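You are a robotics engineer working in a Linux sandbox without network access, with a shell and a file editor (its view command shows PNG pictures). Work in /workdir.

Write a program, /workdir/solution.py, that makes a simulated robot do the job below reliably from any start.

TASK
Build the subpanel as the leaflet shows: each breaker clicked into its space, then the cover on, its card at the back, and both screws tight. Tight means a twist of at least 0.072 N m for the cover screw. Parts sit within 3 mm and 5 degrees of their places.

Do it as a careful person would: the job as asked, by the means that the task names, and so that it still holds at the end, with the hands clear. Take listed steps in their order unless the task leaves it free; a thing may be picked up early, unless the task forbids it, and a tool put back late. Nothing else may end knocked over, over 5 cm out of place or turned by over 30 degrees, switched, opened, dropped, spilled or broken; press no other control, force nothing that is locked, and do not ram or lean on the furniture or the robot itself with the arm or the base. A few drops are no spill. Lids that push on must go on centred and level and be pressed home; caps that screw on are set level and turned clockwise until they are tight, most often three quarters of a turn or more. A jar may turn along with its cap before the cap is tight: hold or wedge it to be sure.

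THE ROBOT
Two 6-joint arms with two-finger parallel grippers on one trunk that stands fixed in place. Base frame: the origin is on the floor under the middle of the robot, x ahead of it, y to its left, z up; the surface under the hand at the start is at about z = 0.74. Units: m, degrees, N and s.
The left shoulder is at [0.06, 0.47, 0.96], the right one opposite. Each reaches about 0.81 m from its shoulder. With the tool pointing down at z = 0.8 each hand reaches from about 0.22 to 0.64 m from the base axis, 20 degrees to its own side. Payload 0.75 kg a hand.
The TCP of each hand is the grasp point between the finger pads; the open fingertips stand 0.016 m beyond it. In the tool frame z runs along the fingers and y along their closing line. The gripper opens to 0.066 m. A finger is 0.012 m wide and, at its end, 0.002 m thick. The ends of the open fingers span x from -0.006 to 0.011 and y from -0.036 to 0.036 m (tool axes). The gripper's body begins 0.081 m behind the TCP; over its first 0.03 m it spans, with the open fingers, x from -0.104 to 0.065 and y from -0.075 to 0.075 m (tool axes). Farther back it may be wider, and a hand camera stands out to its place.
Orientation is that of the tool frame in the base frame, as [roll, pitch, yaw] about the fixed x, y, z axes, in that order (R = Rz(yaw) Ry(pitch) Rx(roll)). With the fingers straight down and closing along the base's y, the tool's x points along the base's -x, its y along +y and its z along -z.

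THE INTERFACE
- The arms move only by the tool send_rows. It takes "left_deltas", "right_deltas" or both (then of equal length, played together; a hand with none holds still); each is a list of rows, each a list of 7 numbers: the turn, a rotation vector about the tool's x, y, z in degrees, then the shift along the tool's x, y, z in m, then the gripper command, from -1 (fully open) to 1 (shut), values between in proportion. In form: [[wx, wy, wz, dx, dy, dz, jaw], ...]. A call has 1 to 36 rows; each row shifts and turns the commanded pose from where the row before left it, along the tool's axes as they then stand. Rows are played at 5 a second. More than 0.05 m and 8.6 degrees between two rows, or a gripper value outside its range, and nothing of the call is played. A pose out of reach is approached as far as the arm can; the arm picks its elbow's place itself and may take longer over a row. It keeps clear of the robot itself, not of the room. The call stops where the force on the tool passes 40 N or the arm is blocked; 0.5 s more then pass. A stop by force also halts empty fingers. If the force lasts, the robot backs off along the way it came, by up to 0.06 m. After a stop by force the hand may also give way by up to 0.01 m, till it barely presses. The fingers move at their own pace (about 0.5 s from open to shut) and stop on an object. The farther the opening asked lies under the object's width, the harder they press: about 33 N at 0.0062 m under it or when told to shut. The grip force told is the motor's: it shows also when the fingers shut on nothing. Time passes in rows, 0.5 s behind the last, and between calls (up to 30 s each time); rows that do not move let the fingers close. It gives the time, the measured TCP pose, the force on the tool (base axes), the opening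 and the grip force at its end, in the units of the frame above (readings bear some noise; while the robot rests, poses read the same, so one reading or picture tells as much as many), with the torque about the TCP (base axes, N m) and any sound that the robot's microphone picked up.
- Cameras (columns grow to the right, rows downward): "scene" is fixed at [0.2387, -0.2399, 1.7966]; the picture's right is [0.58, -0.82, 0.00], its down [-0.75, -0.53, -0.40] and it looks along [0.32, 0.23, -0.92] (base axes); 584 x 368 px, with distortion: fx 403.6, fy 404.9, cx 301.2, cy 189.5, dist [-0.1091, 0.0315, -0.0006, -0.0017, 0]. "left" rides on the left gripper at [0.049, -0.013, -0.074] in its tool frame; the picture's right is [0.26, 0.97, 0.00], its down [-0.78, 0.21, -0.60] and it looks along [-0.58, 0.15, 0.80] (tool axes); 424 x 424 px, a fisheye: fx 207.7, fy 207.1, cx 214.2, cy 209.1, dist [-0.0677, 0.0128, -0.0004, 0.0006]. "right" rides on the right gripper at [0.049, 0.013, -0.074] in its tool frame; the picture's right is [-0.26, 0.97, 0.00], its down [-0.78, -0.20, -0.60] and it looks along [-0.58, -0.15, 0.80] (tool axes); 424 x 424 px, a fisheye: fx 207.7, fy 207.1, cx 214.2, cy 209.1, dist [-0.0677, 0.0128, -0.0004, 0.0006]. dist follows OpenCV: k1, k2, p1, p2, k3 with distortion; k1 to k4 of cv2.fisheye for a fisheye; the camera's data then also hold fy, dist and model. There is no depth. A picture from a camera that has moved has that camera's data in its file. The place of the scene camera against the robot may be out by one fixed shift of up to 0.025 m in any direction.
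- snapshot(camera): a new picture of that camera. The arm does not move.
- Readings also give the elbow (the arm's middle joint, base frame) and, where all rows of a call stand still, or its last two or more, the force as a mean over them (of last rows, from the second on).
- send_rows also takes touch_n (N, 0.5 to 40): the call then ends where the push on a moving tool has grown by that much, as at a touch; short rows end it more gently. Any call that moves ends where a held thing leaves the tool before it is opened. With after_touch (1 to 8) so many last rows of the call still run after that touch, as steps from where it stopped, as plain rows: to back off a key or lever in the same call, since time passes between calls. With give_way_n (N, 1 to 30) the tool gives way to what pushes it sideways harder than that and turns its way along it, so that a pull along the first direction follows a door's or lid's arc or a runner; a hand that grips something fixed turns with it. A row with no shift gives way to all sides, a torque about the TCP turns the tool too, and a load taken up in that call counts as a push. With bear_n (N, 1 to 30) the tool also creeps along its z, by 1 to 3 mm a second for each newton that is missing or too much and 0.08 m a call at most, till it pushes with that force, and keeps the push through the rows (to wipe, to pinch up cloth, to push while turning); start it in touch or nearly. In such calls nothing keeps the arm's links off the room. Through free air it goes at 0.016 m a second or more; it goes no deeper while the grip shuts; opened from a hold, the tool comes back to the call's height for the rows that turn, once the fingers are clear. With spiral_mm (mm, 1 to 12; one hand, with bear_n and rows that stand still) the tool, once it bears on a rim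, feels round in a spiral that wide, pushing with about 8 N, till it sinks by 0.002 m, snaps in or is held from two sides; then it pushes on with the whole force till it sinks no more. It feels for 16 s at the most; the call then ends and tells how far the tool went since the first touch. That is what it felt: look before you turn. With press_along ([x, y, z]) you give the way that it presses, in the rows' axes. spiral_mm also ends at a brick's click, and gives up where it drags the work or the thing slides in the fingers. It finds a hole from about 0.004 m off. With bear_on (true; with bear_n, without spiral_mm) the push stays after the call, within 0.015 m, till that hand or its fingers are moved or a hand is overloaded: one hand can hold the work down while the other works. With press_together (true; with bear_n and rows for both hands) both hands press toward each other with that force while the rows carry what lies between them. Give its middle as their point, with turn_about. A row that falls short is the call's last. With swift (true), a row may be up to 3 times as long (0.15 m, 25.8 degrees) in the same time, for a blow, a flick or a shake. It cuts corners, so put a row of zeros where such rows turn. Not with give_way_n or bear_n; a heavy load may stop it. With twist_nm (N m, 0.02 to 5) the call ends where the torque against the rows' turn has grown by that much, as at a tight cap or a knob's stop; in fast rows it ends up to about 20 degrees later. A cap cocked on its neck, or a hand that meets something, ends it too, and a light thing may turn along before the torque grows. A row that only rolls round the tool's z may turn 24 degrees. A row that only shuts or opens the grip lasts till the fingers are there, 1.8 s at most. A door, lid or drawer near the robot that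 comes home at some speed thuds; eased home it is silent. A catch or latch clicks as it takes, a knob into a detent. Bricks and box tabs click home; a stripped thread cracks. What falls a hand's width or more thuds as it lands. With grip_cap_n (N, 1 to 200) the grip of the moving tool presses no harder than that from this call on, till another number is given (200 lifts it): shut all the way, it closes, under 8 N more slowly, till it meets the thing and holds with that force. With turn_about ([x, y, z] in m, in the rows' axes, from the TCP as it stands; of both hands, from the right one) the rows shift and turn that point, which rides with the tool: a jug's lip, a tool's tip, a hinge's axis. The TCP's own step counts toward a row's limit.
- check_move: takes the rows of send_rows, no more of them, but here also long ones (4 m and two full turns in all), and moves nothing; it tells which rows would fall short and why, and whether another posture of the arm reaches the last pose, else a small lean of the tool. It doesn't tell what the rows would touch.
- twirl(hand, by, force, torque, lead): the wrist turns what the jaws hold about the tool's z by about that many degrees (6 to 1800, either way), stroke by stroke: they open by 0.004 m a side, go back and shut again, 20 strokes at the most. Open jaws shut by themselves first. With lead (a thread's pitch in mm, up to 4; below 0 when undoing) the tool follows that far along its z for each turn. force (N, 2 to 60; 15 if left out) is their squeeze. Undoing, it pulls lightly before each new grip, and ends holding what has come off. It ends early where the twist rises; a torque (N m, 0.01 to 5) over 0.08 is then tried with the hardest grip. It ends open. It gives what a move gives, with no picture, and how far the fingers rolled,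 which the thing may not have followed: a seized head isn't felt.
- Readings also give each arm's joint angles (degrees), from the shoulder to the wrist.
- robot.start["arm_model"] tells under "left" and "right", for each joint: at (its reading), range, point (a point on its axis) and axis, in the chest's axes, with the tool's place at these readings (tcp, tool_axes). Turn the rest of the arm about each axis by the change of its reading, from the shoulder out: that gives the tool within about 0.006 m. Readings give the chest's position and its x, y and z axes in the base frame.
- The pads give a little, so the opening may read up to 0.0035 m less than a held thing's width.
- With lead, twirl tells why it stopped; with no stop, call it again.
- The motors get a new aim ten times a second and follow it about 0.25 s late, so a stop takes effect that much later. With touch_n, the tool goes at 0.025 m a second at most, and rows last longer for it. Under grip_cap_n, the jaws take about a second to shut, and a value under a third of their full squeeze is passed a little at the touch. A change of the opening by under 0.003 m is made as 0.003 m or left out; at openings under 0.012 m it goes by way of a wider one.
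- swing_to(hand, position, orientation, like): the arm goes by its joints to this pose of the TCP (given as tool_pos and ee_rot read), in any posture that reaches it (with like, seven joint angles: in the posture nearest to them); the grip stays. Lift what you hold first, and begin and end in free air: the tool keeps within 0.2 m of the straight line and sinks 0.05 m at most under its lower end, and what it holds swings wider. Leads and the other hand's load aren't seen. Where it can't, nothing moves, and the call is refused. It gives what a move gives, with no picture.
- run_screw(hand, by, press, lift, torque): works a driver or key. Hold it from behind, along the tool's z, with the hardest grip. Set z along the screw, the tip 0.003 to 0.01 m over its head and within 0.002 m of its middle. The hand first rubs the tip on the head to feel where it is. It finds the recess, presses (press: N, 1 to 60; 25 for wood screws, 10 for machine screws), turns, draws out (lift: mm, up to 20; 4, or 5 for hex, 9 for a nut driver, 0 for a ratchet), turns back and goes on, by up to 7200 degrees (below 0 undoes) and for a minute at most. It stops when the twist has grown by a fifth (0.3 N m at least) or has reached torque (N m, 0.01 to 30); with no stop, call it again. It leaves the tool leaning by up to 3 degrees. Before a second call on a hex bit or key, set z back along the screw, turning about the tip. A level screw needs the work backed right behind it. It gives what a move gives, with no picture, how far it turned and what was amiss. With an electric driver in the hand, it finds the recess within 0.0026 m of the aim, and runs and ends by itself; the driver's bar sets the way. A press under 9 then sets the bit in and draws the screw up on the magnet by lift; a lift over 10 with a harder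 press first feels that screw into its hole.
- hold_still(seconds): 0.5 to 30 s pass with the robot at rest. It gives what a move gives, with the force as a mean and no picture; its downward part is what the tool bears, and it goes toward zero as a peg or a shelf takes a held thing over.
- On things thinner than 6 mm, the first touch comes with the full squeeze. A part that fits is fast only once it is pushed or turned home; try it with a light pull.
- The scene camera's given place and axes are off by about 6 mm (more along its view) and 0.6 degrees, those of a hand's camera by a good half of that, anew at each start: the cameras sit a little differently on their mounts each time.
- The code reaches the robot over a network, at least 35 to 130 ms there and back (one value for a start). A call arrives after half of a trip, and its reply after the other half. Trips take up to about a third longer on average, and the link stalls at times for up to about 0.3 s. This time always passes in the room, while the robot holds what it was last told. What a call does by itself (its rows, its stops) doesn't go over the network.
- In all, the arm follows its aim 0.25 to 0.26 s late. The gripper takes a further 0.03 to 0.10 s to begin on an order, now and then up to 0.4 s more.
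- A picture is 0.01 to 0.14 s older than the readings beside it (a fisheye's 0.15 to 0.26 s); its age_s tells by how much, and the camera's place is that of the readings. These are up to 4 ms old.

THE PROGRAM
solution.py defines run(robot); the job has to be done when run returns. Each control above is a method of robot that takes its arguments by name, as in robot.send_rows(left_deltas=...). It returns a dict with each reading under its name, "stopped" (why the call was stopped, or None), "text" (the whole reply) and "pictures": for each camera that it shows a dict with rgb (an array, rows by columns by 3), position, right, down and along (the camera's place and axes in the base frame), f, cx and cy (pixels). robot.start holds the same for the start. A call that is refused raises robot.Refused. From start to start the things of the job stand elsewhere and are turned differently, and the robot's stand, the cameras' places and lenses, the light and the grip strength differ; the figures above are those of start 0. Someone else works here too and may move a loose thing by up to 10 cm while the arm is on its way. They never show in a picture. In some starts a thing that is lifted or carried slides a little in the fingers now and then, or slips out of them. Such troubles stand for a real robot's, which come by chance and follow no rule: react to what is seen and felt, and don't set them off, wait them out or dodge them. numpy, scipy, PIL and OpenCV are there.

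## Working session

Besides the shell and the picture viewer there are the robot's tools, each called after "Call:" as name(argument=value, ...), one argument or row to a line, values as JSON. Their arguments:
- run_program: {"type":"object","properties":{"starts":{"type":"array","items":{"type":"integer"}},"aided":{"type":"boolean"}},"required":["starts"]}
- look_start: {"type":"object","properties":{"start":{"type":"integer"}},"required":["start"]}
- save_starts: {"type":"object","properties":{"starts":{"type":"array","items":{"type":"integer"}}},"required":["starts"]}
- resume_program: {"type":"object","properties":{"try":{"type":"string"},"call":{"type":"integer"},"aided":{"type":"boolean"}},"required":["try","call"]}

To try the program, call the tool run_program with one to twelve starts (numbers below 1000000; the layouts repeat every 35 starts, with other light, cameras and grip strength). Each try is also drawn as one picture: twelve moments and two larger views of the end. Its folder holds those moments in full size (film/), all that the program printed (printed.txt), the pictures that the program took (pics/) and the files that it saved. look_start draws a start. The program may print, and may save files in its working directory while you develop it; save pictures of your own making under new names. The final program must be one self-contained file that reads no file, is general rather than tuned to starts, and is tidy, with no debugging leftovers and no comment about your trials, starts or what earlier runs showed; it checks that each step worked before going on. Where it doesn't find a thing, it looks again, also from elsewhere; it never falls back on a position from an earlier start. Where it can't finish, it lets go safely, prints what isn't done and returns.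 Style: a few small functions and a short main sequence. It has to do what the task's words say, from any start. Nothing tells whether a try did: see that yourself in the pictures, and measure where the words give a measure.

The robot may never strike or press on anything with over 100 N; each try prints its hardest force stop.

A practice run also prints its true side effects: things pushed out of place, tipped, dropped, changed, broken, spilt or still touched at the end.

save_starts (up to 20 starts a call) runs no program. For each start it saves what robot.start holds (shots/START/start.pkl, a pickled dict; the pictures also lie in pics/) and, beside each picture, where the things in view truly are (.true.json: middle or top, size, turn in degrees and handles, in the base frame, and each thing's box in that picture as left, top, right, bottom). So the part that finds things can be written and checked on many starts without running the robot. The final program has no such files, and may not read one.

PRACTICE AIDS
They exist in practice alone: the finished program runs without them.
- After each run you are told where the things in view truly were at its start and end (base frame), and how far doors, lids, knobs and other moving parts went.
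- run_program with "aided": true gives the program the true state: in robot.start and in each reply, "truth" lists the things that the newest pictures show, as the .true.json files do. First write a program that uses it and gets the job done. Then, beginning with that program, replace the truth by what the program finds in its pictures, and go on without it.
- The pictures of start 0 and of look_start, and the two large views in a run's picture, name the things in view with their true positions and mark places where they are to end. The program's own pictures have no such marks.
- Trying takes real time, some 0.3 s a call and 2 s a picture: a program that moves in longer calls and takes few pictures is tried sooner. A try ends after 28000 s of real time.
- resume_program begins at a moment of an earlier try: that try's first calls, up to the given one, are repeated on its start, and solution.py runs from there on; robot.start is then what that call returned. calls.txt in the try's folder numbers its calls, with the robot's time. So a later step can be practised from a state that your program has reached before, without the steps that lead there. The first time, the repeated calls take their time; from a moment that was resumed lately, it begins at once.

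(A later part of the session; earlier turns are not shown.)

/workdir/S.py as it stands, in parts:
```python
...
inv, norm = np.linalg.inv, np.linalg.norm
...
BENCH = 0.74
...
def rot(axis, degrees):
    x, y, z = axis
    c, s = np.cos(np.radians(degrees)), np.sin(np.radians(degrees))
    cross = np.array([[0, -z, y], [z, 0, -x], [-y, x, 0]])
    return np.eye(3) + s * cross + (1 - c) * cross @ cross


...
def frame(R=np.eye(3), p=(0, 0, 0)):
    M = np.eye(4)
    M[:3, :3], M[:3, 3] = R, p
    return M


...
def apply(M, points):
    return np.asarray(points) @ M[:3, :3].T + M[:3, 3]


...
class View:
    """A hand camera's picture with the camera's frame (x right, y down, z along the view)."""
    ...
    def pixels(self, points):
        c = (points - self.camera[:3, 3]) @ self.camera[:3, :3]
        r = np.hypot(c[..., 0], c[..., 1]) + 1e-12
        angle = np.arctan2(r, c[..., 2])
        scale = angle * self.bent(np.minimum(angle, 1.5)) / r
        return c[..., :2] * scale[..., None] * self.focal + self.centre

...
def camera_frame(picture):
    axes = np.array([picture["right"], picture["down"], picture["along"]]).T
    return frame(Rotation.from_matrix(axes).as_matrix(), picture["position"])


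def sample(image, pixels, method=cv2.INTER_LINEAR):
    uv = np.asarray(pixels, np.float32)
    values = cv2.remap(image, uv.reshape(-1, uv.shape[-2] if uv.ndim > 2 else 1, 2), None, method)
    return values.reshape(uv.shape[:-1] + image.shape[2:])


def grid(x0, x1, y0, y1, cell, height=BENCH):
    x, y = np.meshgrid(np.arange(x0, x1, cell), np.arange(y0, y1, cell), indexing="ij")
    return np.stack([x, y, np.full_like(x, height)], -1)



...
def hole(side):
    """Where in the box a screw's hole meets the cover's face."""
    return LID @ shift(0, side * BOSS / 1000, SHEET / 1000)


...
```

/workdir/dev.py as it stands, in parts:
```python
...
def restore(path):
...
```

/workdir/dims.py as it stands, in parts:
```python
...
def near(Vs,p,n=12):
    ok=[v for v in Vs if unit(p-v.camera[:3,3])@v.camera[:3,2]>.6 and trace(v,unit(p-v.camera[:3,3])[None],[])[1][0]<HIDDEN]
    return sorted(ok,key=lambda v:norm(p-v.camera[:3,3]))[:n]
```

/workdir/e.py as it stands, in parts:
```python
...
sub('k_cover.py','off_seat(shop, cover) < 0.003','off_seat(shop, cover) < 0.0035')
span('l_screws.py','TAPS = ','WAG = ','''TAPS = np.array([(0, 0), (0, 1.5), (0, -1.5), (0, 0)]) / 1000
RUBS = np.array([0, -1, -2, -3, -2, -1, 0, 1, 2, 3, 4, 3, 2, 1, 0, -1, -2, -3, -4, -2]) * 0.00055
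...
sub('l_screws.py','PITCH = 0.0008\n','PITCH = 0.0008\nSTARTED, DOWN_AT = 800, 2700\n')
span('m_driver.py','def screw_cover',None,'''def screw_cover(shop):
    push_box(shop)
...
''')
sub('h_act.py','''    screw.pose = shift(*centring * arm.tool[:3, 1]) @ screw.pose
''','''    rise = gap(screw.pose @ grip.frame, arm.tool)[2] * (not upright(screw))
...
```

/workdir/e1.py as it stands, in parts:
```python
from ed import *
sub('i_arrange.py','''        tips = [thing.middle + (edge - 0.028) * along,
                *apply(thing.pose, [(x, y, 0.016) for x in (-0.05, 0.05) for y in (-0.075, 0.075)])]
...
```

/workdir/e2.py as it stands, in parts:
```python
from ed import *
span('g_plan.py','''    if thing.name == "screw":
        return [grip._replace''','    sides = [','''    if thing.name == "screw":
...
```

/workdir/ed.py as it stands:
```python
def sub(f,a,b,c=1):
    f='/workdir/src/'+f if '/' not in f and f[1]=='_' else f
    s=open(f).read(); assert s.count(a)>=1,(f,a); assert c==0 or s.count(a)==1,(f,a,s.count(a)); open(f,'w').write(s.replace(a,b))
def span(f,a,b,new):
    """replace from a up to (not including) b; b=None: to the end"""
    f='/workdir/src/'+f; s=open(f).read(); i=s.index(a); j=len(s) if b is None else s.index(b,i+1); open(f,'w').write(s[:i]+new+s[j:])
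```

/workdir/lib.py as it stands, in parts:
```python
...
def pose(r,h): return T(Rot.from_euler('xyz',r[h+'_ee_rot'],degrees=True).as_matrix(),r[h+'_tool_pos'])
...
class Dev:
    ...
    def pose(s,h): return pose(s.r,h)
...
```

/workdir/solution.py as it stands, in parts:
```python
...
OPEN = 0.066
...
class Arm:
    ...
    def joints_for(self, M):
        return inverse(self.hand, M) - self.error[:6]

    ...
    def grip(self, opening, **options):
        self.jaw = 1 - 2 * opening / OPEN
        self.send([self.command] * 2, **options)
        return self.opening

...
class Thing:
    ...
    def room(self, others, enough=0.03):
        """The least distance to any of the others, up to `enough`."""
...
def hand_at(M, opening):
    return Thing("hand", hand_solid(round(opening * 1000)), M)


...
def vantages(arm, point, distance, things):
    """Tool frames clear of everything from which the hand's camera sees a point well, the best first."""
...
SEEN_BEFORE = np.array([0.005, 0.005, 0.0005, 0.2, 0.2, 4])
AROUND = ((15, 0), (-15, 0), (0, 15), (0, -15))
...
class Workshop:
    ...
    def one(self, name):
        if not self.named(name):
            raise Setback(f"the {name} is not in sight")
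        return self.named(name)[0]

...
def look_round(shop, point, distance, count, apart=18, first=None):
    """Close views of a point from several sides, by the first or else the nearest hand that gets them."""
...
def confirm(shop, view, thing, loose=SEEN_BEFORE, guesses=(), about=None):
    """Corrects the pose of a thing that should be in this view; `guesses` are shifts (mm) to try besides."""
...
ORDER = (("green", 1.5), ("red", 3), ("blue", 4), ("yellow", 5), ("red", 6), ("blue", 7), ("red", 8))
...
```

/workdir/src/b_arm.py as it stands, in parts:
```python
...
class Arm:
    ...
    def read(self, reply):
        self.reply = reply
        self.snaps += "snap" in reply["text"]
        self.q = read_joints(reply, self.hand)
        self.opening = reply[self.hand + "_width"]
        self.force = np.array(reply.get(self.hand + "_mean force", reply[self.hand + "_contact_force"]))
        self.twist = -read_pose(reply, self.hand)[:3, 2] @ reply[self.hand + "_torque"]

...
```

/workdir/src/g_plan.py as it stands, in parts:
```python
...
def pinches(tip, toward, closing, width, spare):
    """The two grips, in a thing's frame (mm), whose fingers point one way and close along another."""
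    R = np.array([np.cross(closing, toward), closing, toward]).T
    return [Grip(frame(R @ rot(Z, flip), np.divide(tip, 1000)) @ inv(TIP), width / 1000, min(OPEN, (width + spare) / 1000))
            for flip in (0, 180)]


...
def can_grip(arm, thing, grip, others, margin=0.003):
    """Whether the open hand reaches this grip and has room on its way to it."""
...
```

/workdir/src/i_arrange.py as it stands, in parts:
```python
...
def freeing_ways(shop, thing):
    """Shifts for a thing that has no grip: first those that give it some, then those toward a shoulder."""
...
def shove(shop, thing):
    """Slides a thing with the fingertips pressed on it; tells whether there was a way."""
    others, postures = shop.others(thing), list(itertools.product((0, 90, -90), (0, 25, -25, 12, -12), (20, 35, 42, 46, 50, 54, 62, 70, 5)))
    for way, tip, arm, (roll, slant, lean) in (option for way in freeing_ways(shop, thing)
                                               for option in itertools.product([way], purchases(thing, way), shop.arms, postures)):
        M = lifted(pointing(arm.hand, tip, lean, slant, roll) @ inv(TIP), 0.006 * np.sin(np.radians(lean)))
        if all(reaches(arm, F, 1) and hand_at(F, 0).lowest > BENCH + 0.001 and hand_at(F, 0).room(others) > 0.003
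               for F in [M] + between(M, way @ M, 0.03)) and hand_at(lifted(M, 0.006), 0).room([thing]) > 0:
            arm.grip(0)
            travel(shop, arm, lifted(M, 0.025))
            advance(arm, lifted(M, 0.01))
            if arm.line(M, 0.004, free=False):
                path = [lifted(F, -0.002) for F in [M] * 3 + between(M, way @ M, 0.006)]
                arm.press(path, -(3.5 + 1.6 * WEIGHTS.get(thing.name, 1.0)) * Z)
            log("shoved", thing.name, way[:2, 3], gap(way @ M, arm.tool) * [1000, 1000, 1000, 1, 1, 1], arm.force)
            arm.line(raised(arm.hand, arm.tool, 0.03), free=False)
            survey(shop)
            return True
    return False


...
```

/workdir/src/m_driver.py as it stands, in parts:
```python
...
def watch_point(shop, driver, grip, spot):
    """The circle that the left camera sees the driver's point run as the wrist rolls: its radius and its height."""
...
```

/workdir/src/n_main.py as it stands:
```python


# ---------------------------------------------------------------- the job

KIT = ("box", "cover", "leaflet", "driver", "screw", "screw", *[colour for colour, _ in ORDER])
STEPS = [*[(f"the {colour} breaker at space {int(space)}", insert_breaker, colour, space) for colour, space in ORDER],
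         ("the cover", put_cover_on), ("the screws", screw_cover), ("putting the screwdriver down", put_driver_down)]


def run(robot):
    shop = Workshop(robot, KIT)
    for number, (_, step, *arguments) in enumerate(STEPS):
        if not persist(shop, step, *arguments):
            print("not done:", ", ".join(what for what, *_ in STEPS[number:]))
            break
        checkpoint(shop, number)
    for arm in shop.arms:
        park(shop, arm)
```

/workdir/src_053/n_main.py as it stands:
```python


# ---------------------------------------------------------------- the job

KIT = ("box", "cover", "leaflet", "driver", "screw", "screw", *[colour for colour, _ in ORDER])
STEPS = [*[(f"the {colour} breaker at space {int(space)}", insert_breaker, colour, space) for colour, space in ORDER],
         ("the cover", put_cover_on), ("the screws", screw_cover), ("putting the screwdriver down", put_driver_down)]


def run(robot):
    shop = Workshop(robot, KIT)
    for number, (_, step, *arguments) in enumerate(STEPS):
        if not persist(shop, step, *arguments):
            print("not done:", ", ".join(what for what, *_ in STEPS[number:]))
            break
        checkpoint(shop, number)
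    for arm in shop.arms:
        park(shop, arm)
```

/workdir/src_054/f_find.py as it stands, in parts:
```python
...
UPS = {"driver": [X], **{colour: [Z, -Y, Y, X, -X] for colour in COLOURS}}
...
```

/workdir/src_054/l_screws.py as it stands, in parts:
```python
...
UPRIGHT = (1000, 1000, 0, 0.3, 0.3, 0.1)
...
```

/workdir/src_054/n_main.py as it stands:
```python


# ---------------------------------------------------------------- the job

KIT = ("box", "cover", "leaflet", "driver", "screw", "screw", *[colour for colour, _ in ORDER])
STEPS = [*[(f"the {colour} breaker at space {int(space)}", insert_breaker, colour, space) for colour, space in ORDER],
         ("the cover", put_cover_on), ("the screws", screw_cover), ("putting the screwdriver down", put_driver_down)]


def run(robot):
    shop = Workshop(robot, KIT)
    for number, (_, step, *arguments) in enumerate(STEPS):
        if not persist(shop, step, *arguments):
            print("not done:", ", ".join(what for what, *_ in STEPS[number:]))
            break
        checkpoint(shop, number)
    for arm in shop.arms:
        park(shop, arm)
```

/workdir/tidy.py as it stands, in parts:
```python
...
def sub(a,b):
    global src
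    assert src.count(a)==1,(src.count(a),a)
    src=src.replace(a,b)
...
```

```bash
cd /workdir; cp solution.py solution_055.py; ls runs/055_start169 runs/055_start169/film; ls runs/055_start169/pics | tail -4; tail -12 runs/055_start169/calls.txt | cut -c1-260; python3 -c "
from PIL import Image; import glob
for f in sorted(glob.glob('runs/055_start169/film/*.png'))+['runs/055_start169/film.png']: print(f,Image.open(f).size)"
```

```text
runs/055_start169:
calls.txt
film
film.png
pics
printed.txt
solution.py

runs/055_start169/film:
00_0s.png
01_78s.png
02_187s.png
03_306s.png
04_584s.png
05_897s.png
06_1228s.png
07_1682s.png
08_2296s.png
09_2685s.png
10_3138s.png
11_3644s.png
995_left.json
995_left.png
996_right.json
996_right.png
1690 3616.5 s send_rows
1691 3617.7 s send_rows
1692 3619.0 s send_rows
1693 3620.2 s send_rows
1694 3621.6 s send_rows
1695 3627.5 s send_rows
1696 3633.9 s send_rows
1697 3635.2 s send_rows
1698 3637.4 s send_rows
1699 3637.6 s snapshot
1700 3642.7 s send_rows
1701 3644.3 s send_rows
runs/055_start169/film/00_0s.png (640, 400)
runs/055_start169/film/01_78s.png (640, 400)
runs/055_start169/film/02_187s.png (640, 400)
runs/055_start169/film/03_306s.png (640, 400)
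runs/055_start169/film/04_584s.png (640, 400)
runs/055_start169/film/05_897s.png (640, 400)
runs/055_start169/film/06_1228s.png (640, 400)
runs/055_start169/film/07_1682s.png (640, 400)
runs/055_start169/film/08_2296s.png (640, 400)
runs/055_start169/film/09_2685s.png (640, 400)
runs/055_start169/film/10_3138s.png (640, 400)
runs/055_start169/film/11_3644s.png (640, 400)
runs/055_start169/film.png (1280, 1000)
```

View /workdir/runs/055_start169/film.png

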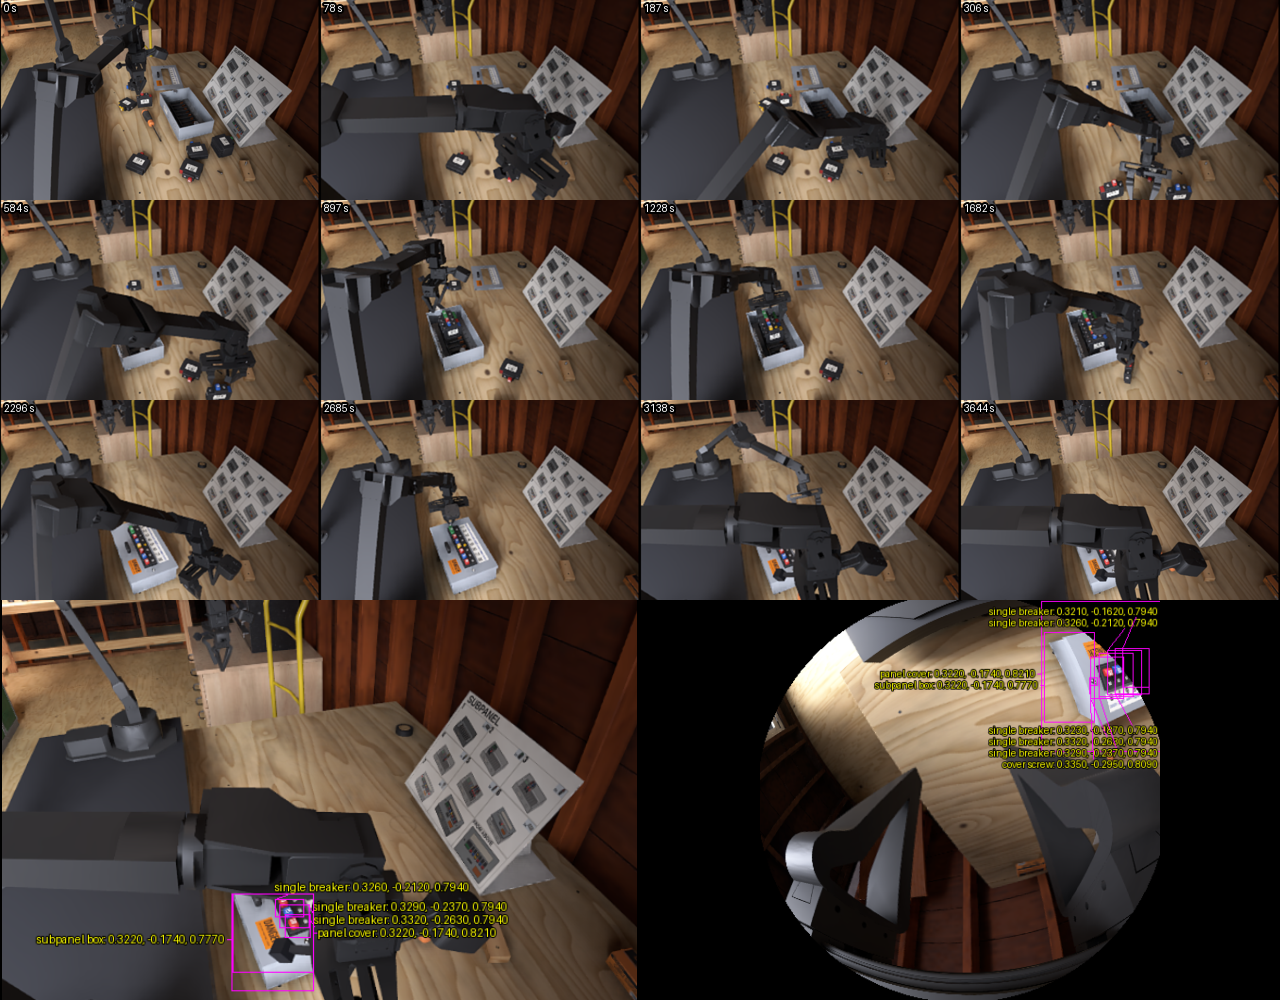

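```bash
cd /workdir && export OMP_NUM_THREADS=1; cat runs/055_start169/pics/996_right.json | head -c 600; echo; cat > t_end.py <<'E'
import glob,os,sys,cv2,numpy as np
rows=[]
for s in range(164,176):
    fs=sorted(glob.glob(f'runs/055_start{s}/pics/*.png'),key=lambda f:int(os.path.basename(f).split('_')[0]))
    im=cv2.imread(fs[-1]);cv2.putText(im,f'{s} {os.path.basename(fs[-1])}',(5,20),0,.6,(0,255,0),2);rows.append(im)
    print(s,[os.path.basename(f)[:-4] for f in fs[-8:]])
cv2.imwrite('v/a.png',np.vstack([np.hstack(rows[i:i+4]) for i in (0,4,8)]))
E
rm -f v/a.png; python3 t_end.py
```

```text
{"position": [0.3395, -0.2034, 1.0278], "right": [0.9856, -0.0778, -0.1498], "down": [-0.0527, -0.9849, 0.1648], "along": [-0.1604, -0.1544, -0.9749], "f": 207.7, "cx": 214.2, "cy": 209.1, "fy": 207.1, "dist": [-0.0677, 0.0128, -0.0004, 0.0006], "model": "fisheye", "age_s": 0.212}
164 ['1083_left', '1088_right', '1144_left', '1147_left', '1150_left', '1153_left', '1158_right', '1185_right']
165 ['1332_left', '1337_right', '1386_left', '1389_left', '1392_left', '1395_left', '1400_right', '1426_right']
166 ['1572_left', '1575_left', '1578_left', '1581_left', '1584_left', '1587_left', '1591_left', '1594_left']
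167 ['1349_left', '1355_right', '1382_left', '1385_left', '1388_left', '1391_left', '1396_right', '1428_right']
168 ['1487_left', '1490_left', '1493_left', '1496_left', '1499_left', '1502_left', '1505_left', '1508_left']
169 ['1719_left', '1724_right', '1738_left', '1741_left', '1744_left', '1747_left', '1752_right', '1777_right']
170 ['2020_left', '2023_left', '2035_left', '2038_left', '2041_left', '2044_left', '2049_right', '2076_right']
171 ['1866_left', '1871_right', '1912_left', '1915_left', '1918_left', '1921_left', '1926_right', '1955_right']
172 ['1148_left', '1153_right', '1178_left', '1181_left', '1184_left', '1187_left', '1193_right', '1220_right']
173 ['1295_left', '1301_right', '1344_left', '1347_left', '1350_left', '1353_left', '1359_right', '1389_right']
174 ['1595_left', '1600_right', '1627_left', '1630_left', '1633_left', '1636_left', '1642_right', '1668_right']
175 ['1243_left', '1248_right', '1279_left', '1282_left', '1285_left', '1288_left', '1293_right', '1319_right']
```

View /workdir/v/a.png

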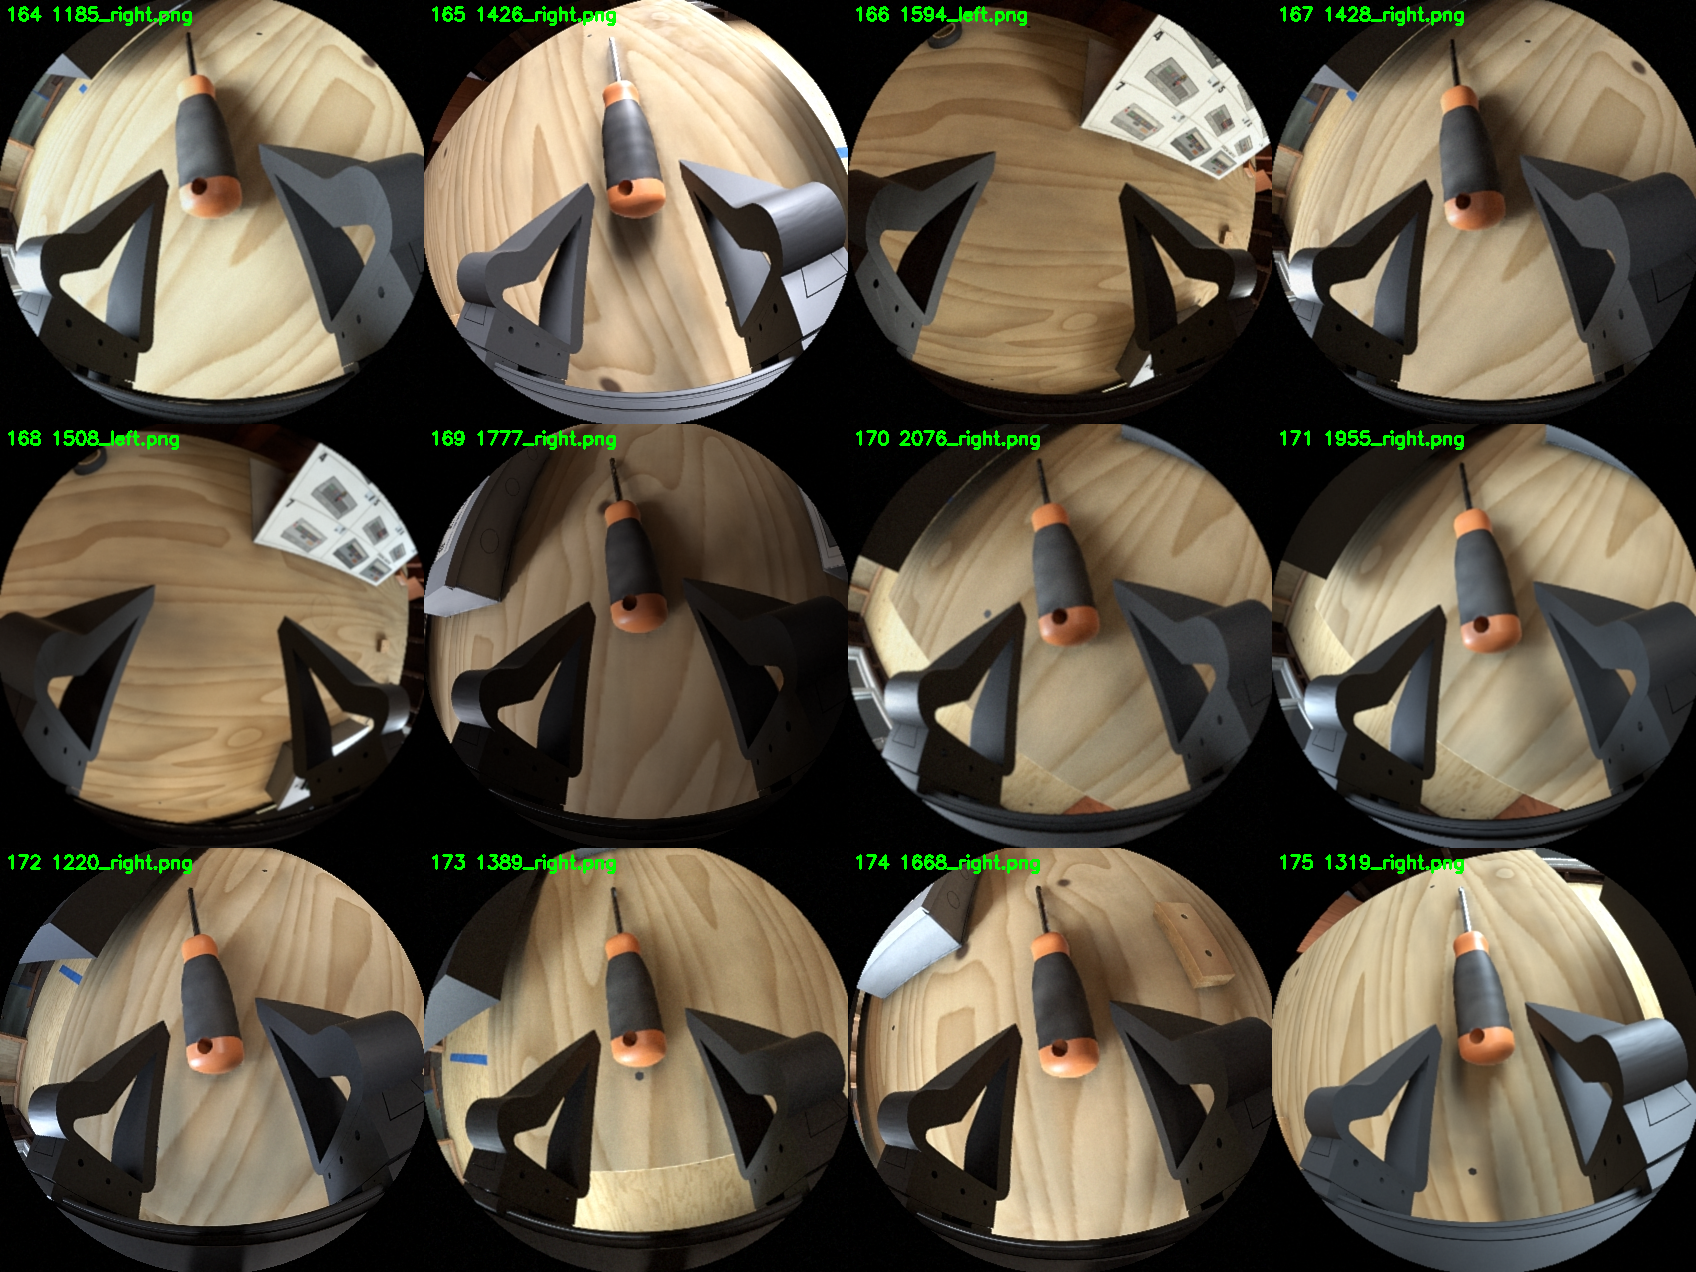

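```bash
cd /workdir && export OMP_NUM_THREADS=1; cat > t_end2.py <<'E'
import glob,os,json,cv2,numpy as np
import S
from S import *
B={164:(.308,-.171,-91),165:(.308,-.169,-94),166:(.314,-.171,-93),167:(.307,-.183,-94),168:(.317,-.169,-93),169:(.322,-.174,-84),170:(.318,-.172,-86),171:(.318,-.182,-84),172:(.314,-.174,-92),173:(.319,-.174,-93),174:(.32,-.173,-92),175:(.317,-.176,-93)}
def load(f):
    p=json.load(open(f[:-4]+'.json'));p['rgb']=cv2.imread(f);v=View(p,'',None,0);v.camera=camera_frame(p);return v
tops=[];fars=[]
for s,(x,y,a) in B.items():
    box=frame(rot(Z,a+90),(x,y,BENCH))
    fs=sorted(glob.glob(f'runs/055_start{s}/pics/*_[lr]*.png'),key=lambda f:int(os.path.basename(f).split('_')[0]))
    V=[(os.path.basename(f)[:-4],load(f)) for f in fs[-70:]]
    far=(box@hole(1))[:3,3];near=(box@hole(-1))[:3,3]
    # last right picture taken with the driver over the near screw
    k=max(i for i,(n,v) in enumerate(V) if 'right' in n and norm(v.camera[:2,3]-near[:2])<.075 and .98<v.camera[2,3]<1.05 and v.camera[2,2]<-.7 and 'left' in V[i-1][0])
    P=apply(box,grid(-.09,.09,-.145,.145,.0008,.079))
    cand=[(n,v) for n,v in V if 'right' in n and norm(v.camera[:2,3]-far[:2])<.075 and .98<v.camera[2,3]<1.05 and int(n.split('_')[0])<=int(V[k][0].split('_')[0])]
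    n,v=cand[-1];im=sample(v.rgb,v.pixels(P))[::-1,::-1].copy();cv2.putText(im,f'{s} {n}',(3,12),0,.45,(0,255,0));tops.append(im)
    n,v=V[k-1];u=v.pixels(far);c=cv2.getRectSubPix(v.rgb,(80,50),tuple(map(float,u)));c=cv2.resize(c,(363,226),interpolation=cv2.INTER_CUBIC)
    cv2.putText(c,f'{s} {n}',(3,12),0,.45,(0,255,0));fars.append(c)
g=lambda r:np.vstack([np.hstack(r[i:i+4]) for i in (0,4,8)])
A=g(tops);Bm=cv2.resize(g(fars),A.shape[1::-1]);cv2.imwrite('v/a.png',np.vstack([A,Bm]))
E
rm -f v/a.png; python3 t_end2.py
```

```text
Traceback (most recent call last):
  File "/workdir/t_end2.py", line 17, in <module>
    n,v=cand[-1];im=sample(v.rgb,v.pixels(P))[::-1,::-1].copy();cv2.putText(im,f'{s} {n}',(3,12),0,.45,(0,255,0));tops.append(im)
        ~~~~^^^^
IndexError: list index out of range
```

View /workdir/v/a.png

```text
The path /workdir/v/a.png does not exist. Please provide a valid path.
```

```bash
cd /workdir && export OMP_NUM_THREADS=1; python3 - <<'E'
s=open('t_end2.py').read()
a=s.index("    cand=[");b=s.index("    n,v=V[k-1]")
s=s[:a]+"    n,v=V[k];im=sample(v.rgb,v.pixels(P))[::-1,::-1].copy();cv2.putText(im,f'{s} {n}',(3,12),0,.45,(0,255,0));tops.append(im)\n    print(s,[(n,v.camera[:3,3].round(2).tolist()) for n,v in V[k-6:k+1] if 'right' in n])\n"+s[b:]
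open('t_end2.py','w').write(s)
E
rm -f v/a.png; python3 t_end2.py
```

```text
164 [('543_right', [0.33, -0.23, 1.03]), ('554_right', [0.33, -0.23, 1.02]), ('557_right', [0.33, -0.23, 1.02]), ('568_right', [0.33, -0.23, 1.02])]
165 []Traceback (most recent call last):
  File "/workdir/t_end2.py", line 14, in <module>
    k=max(i for i,(n,v) in enumerate(V) if 'right' in n and norm(v.camera[:2,3]-near[:2])<.075 and .98<v.camera[2,3]<1.05 and v.camera[2,2]<-.7 and 'left' in V[i-1][0])
ValueError: max() iterable argument is empty
```

View /workdir/v/a.png

```text
The path /workdir/v/a.png does not exist. Please provide a valid path.
```

```bash
cd /workdir && export OMP_NUM_THREADS=1; python3 - <<'E'
s=open('t_end2.py').read()
a=s.index("    k=max(");b=s.index("    P=apply")
s=s[:a]+"    k=max(i for i,(n,v) in enumerate(V) if 'right' in n and norm(v.camera[:2,3]-near[:2])<.16 and v.camera[2,3]>1 and all('left' in m and norm(w.camera[:3,3]-V[i-1][1].camera[:3,3])<.003 for m,w in V[i-4:i]))\n"+s[b:]
open('t_end2.py','w').write(s)
E
rm -f v/a.png; python3 t_end2.py
```

```text
164 [('1088_right', [0.34, -0.08, 1.09]), ('1158_right', [0.32, -0.33, 1.09])]
165 [('1337_right', [0.34, -0.09, 1.1]), ('1400_right', [0.32, -0.34, 1.09])]
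166 [('1445_right', [0.34, -0.08, 1.09]), ('1483_right', [0.32, -0.33, 1.09])]
167 [('1355_right', [0.35, -0.1, 1.09]), ('1396_right', [0.32, -0.35, 1.09])]
168 [('1356_right', [0.35, -0.08, 1.09]), ('1398_right', [0.32, -0.33, 1.09])]Traceback (most recent call last):
  File "/workdir/t_end2.py", line 14, in <module>
    k=max(i for i,(n,v) in enumerate(V) if 'right' in n and norm(v.camera[:2,3]-near[:2])<.16 and v.camera[2,3]>1 and all('left' in m and norm(w.camera[:3,3]-V[i-1][1].camera[:3,3])<.003 for m,w in V[i-4:i]))
ValueError: max() iterable argument is empty
```

View /workdir/v/a.png

```text
The path /workdir/v/a.png does not exist. Please provide a valid path.
```

```bash
cd /workdir && export OMP_NUM_THREADS=1; sed -i 's/near\[:2\])<.16 and v.camera\[2,3\]>1 /near[:2])<.3 and v.camera[2,3]>1.05 /; s/<.003 for m,w/<.01 for m,w/' t_end2.py; rm -f v/a.png; python3 t_end2.py
```

```text
164 [('1088_right', [0.34, -0.08, 1.09]), ('1158_right', [0.32, -0.33, 1.09])]
165 [('1337_right', [0.34, -0.09, 1.1]), ('1400_right', [0.32, -0.34, 1.09])]
166 [('1445_right', [0.34, -0.08, 1.09]), ('1483_right', [0.32, -0.33, 1.09])]
167 [('1355_right', [0.35, -0.1, 1.09]), ('1396_right', [0.32, -0.35, 1.09])]
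168 [('1356_right', [0.35, -0.08, 1.09]), ('1398_right', [0.32, -0.33, 1.09])]
169 [('1724_right', [0.58, -0.33, 0.88]), ('1752_right', [0.35, -0.34, 1.09])]
170 [('2049_right', [0.34, -0.33, 1.09])]
171 [('1871_right', [0.34, -0.35, 1.09]), ('1926_right', [0.34, -0.35, 1.08])]
172 [('1153_right', [0.35, -0.08, 1.09]), ('1193_right', [0.32, -0.34, 1.08])]
173 [('1301_right', [0.35, -0.09, 1.1]), ('1359_right', [0.32, -0.34, 1.09])]
174 [('1600_right', [0.35, -0.08, 1.09]), ('1642_right', [0.33, -0.33, 1.09])]
175 [('1248_right', [0.32, -0.34, 1.09]), ('1293_right', [0.32, -0.34, 1.09])]
```

View /workdir/v/a.png

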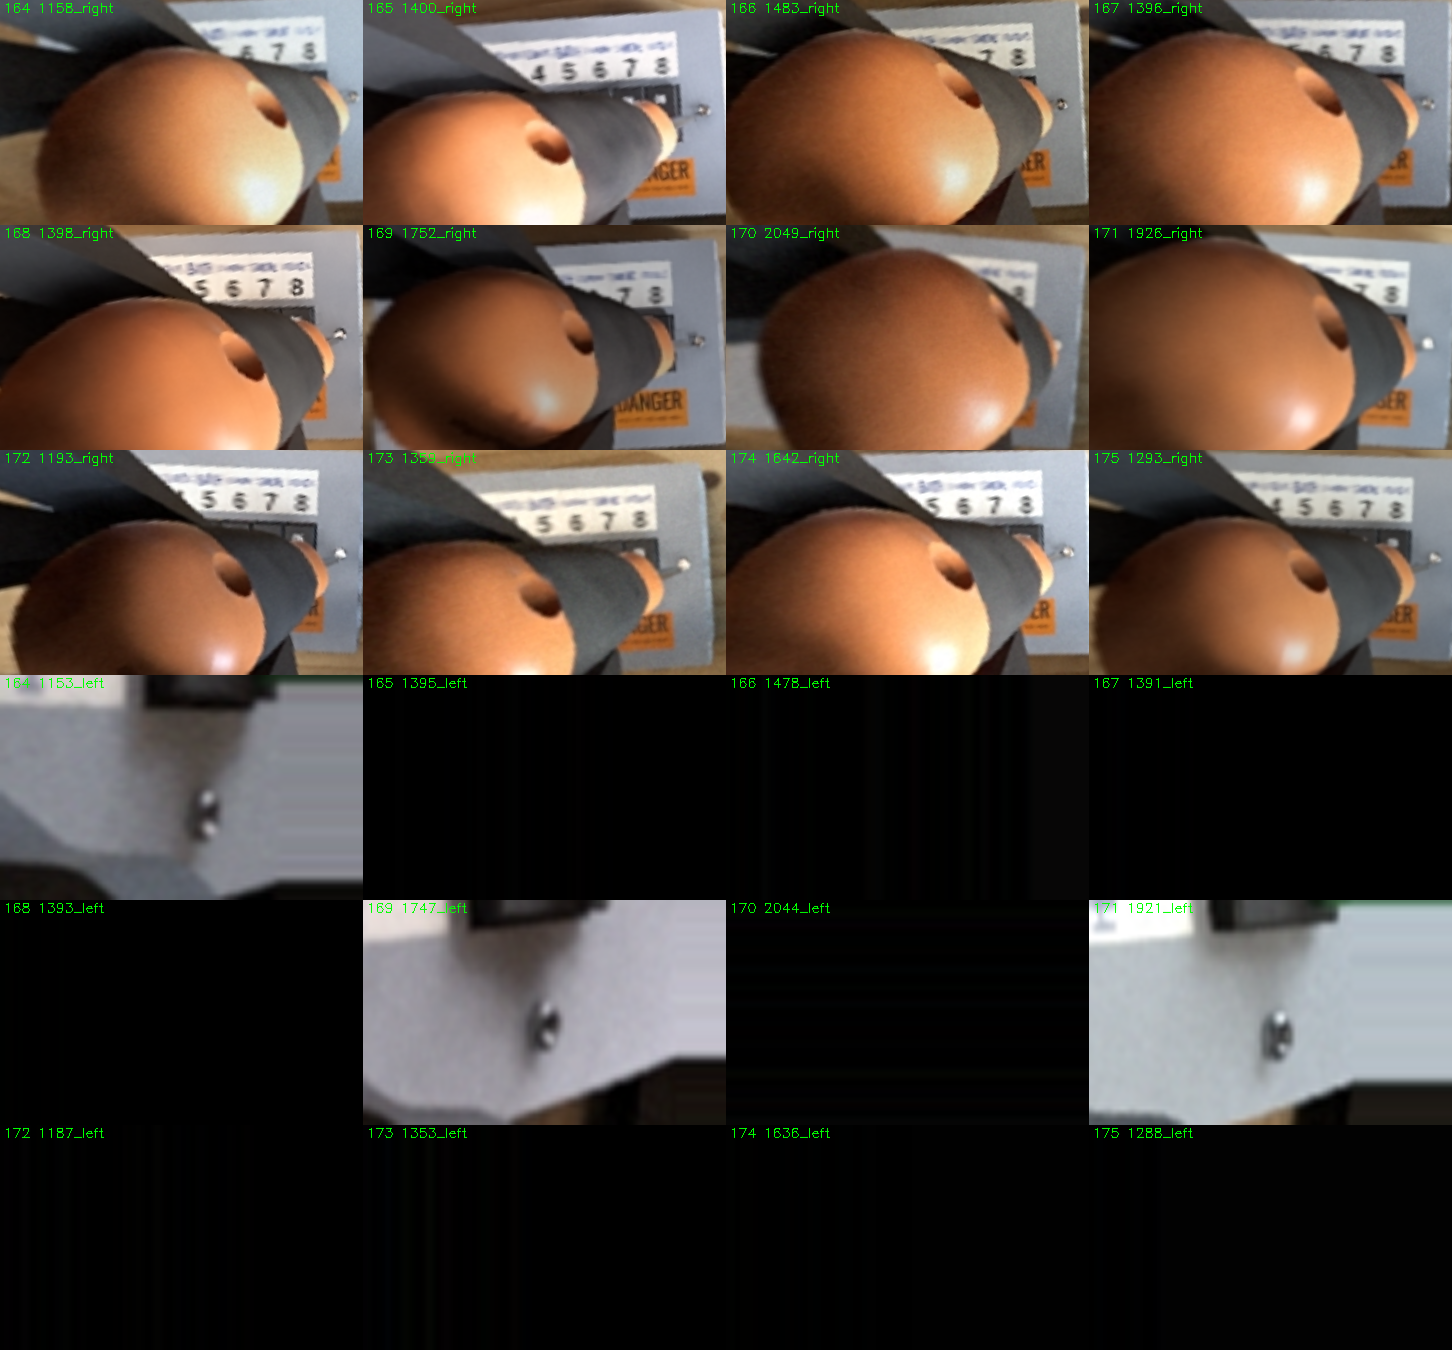

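```bash
cd /workdir && export OMP_NUM_THREADS=1; cp -r src src_055; python3 - <<'E'
from ed import *
sub('n_main.py','''STEPS = [*[(f"the {colour} breaker at space {int(space)}", insert_breaker, colour, space) for colour, space in ORDER],
         ("the cover", put_cover_on), ("the screws", screw_cover), ("putting the screwdriver down", put_driver_down)]
''','''

def check_panel(shop):
    """Looks once more at both ends of the finished panel."""
    box = shop.one("box")
    for side, arm in ((1, shop.left), (-1, shop.right)):
        for view in look_round(shop, (box.pose @ hole(side))[:3, 3], 0.16, 1, first=arm):
            confirm(shop, view, box, SEEN_BEFORE * 2, AROUND)


STEPS = [*[(f"the {colour} breaker at space {int(space)}", insert_breaker, colour, space) for colour, space in ORDER],
         ("the cover", put_cover_on), ("the screws", screw_cover), ("putting the screwdriver down", put_driver_down),
         ("the last look at the panel", check_panel)]
''')
E
python3 tidy.py; python3 build.py; awk 'length>128{print FILENAME":"FNR": "length": "$0}' solution.py; cat > t_last.py <<'E'
import dev,S,sys,time
from dev import *
for s in (152,154,157,161,163):
    shop=restore(f'054_start{s}/cp_9');box=shop.one('box');out=[]
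    for side,arm in ((1,shop.left),(-1,shop.right)):
        p=(box.pose@hole(side))[:3,3];M=next(vantages(arm,p,.16,shop.things),None)
        out.append(None if M is None else (M[:3,3].round(3).tolist(),arm.joints_for(M).round().tolist(),round(float(hand_at(M,OPEN).room(shop.things,.2)),3)))
    print(s,out)
E
python3 t_last.py
```

```text
unused ['_', '__init__']
undefined set() lines 2447 longest [133, 134, 136, 138, 140]
solution.py:1004: 132:         return min(cover(screw.pose, SCREW_FILL[SCREW_FILL[:, 2] // 0.0075 == third], np.zeros((1, 1, 3)))[0] for third in range(3))
solution.py:1168: 138:              for toward in [rot(closing, angle) @ np.roll(closing, 1)] for grip in pinches(spot + 4 * toward, toward, closing, width, 11)]
solution.py:1268: 134:     for farther, lean, slant, roll in itertools.product((0, 0.03, 0.06, 0.1), (5, 20, 35, 50), (0, -20, 20), (0, -70, 70, -140, 140)):
solution.py:1407: 131:             if len(views) < count and all(toward @ unit(point - view.camera[:3, 3]) < np.cos(np.radians(apart)) for view in views):
solution.py:1462: 133:             gone = [thing.middle for thing in before if thing.name == part.name and not covered(thing.middle, shop.named(part.name))]
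solution.py:1696: 140:     others, postures = shop.others(thing), list(itertools.product((0, 90, -90), (0, 25, -25, 12, -12), (20, 35, 42, 46, 50, 54, 62, 70, 5)))
solution.py:1698: 131:                                                for option in itertools.product([way], purchases(thing, way), shop.arms, postures)):
solution.py:1747: 129:     return any(put_aside(shop, other, [around, *keep_out]) for other in sorted(near, key=lambda other: other.room([thing], 0.2)))
solution.py:1767: 136:                 can_grip(arm, thing, askew._replace(opening=opening), others, margin) for opening in (grip.opening, grip.width - 0.01)):
solution.py:1768: 129:             places = (find_place(arm, thing, grip, up, others, spots, lambda place: True, []) for up in UPS[thing.name] + [None])
solution.py:2060: 130:              if reaches(shop.right, screw.pose @ grip.frame, 1000 * margin) and can_grip(shop.right, screw, grip, others, margin)]
solution.py:2276: 130:     M = next((M for M in vantages(shop.left, spot + 0.02 * Z, 0.15, around) if hand_at(M, OPEN).middle[1] > spot[1] + 0.06), None)
solution.py:2302: 130:         before, point = apply(inv(grip.frame), POINT), watch_point(shop, driver, grip, apply(shop.one("box").pose, (x, y, 0.035)))
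solution.py:2355: 131:         self.slack = arm.aim(self.over(0, offset, self.yaw), (0.028, 0.018, 0.008 if self.strokes else 0.012), self.point, UPRIGHT)
152 [([0.339, -0.04, 0.899], [-61.0, 48.0, 45.0, -1.0, 82.0, -67.0], 0.05), ([0.326, -0.295, 0.902], [34.0, -2.0, 125.0, -2.0, 53.0, 2.0], 0.049)]
154 [([0.334, -0.04, 0.899], [-62.0, 48.0, 46.0, 2.0, 80.0, -63.0], 0.05), ([0.315, -0.294, 0.902], [35.0, -4.0, 126.0, 1.0, 51.0, 2.0], 0.049)]
157 [([0.34, -0.036, 0.899], [-61.0, 48.0, 46.0, -1.0, 80.0, -64.0], 0.05), ([0.331, -0.291, 0.902], [33.0, -1.0, 123.0, -1.0, 53.0, -4.0], 0.049)]
161 [([0.333, -0.042, 0.899], [-62.0, 48.0, 45.0, 2.0, 81.0, -67.0], 0.051), ([0.364, -0.296, 0.901], [29.0, 3.0, 118.0, 3.0, 52.0, -3.0], 0.048)]
163 [([0.345, -0.04, 0.899], [-61.0, 49.0, 43.0, -0.0, 82.0, -72.0], 0.05), ([0.331, -0.296, 0.902], [32.0, -2.0, 124.0, 2.0, 55.0, -1.0], 0.049)]
```

```bash
cd /workdir && export OMP_NUM_THREADS=1; cp solution.py /tmp/pre.py; python3 - <<'E'
from ed import *
sub('f_find.py',"np.zeros((1, 1, 3)))[0] for third in range(3))","np.zeros((1, 1, 3)))[0]\n                   for third in range(3))")
sub('g_plan.py',"np.roll(closing, 1)] for grip in pinches(spot","np.roll(closing, 1)]\n             for grip in pinches(spot")
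sub('g_plan.py',"itertools.product((0, 0.03, 0.06, 0.1), (5,","itertools.product(\n            (0, 0.03, 0.06, 0.1), (5,")
sub('h_act.py',"< np.cos(np.radians(apart)) for view in views):","< np.cos(np.radians(apart))\n                                          for view in views):")
sub('h_act.py',"for thing in before if thing.name == part.name and not covered","for thing in before\n                    if thing.name == part.name and not covered")
sub('i_arrange.py',"list(itertools.product((0, 90, -90),","list(itertools.product(\n        (0, 90, -90),")
sub('i_arrange.py',"in (option for way in freeing_ways(shop, thing)\n                                               for option in","in (\n            option for way in freeing_ways(shop, thing)\n            for option in")
sub('i_arrange.py',"[around, *keep_out]) for other in sorted(near","[around, *keep_out])\n               for other in sorted(near")
sub('i_arrange.py',"others, margin) for opening in (grip.opening","others, margin)\n                for opening in (grip.opening")
sub('i_arrange.py',"lambda place: True, []) for up in UPS","lambda place: True, [])\n                      for up in UPS")
sub('l_screws.py',"1000 * margin) and can_grip(shop.right, screw, grip, others, margin)]","1000 * margin)\n             and can_grip(shop.right, screw, grip, others, margin)]")
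sub('m_driver.py',"0.15, around) if hand_at","0.15, around)\n              if hand_at")
sub('m_driver.py',"watch_point(shop, driver, grip, apply(shop.one","watch_point(\n            shop, driver, grip, apply(shop.one")
sub('m_driver.py',"self.yaw), (0.028, 0.018, 0.008 if self.strokes else 0.012), self.point, UPRIGHT)","self.yaw), (0.028, 0.018, 0.008 if self.strokes else 0.012),\n                             self.point, UPRIGHT)")
E
python3 tidy.py; python3 -c "
import ast;print(ast.dump(ast.parse(open('/tmp/pre.py').read()))==ast.dump(ast.parse(open('solution.py').read())));import solution"; tail -32 solution.py; grep -n -E "open\(|pickle|truth|print\(" solution.py
```

```text
unused ['_', '__init__']
undefined set() lines 2461 longest [127, 127, 127, 128, 128]
True
        if shop.screws[side] == "started":
            run_down(shop, side, STARTED, DOWN_AT)
            shop.screws[side] = "down"
    tighten_screws(shop)


# ---------------------------------------------------------------- the job

KIT = ("box", "cover", "leaflet", "driver", "screw", "screw", *[colour for colour, _ in ORDER])


def check_panel(shop):
    """Looks once more at both ends of the finished panel."""
    box = shop.one("box")
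    for side, arm in ((1, shop.left), (-1, shop.right)):
        for view in look_round(shop, (box.pose @ hole(side))[:3, 3], 0.16, 1, first=arm):
            confirm(shop, view, box, SEEN_BEFORE * 2, AROUND)


STEPS = [*[(f"the {colour} breaker at space {int(space)}", insert_breaker, colour, space) for colour, space in ORDER],
         ("the cover", put_cover_on), ("the screws", screw_cover), ("putting the screwdriver down", put_driver_down),
         ("the last look at the panel", check_panel)]


def run(robot):
    shop = Workshop(robot, KIT)
    for number, (_, step, *arguments) in enumerate(STEPS):
        if not persist(shop, step, *arguments):
            print("not done:", ", ".join(what for what, *_ in STEPS[number:]))
            break
    for arm in shop.arms:
        park(shop, arm)
1618:            print(f"{setback}; looking again")
2458:            print("not done:", ", ".join(what for what, *_ in STEPS[number:]))
```

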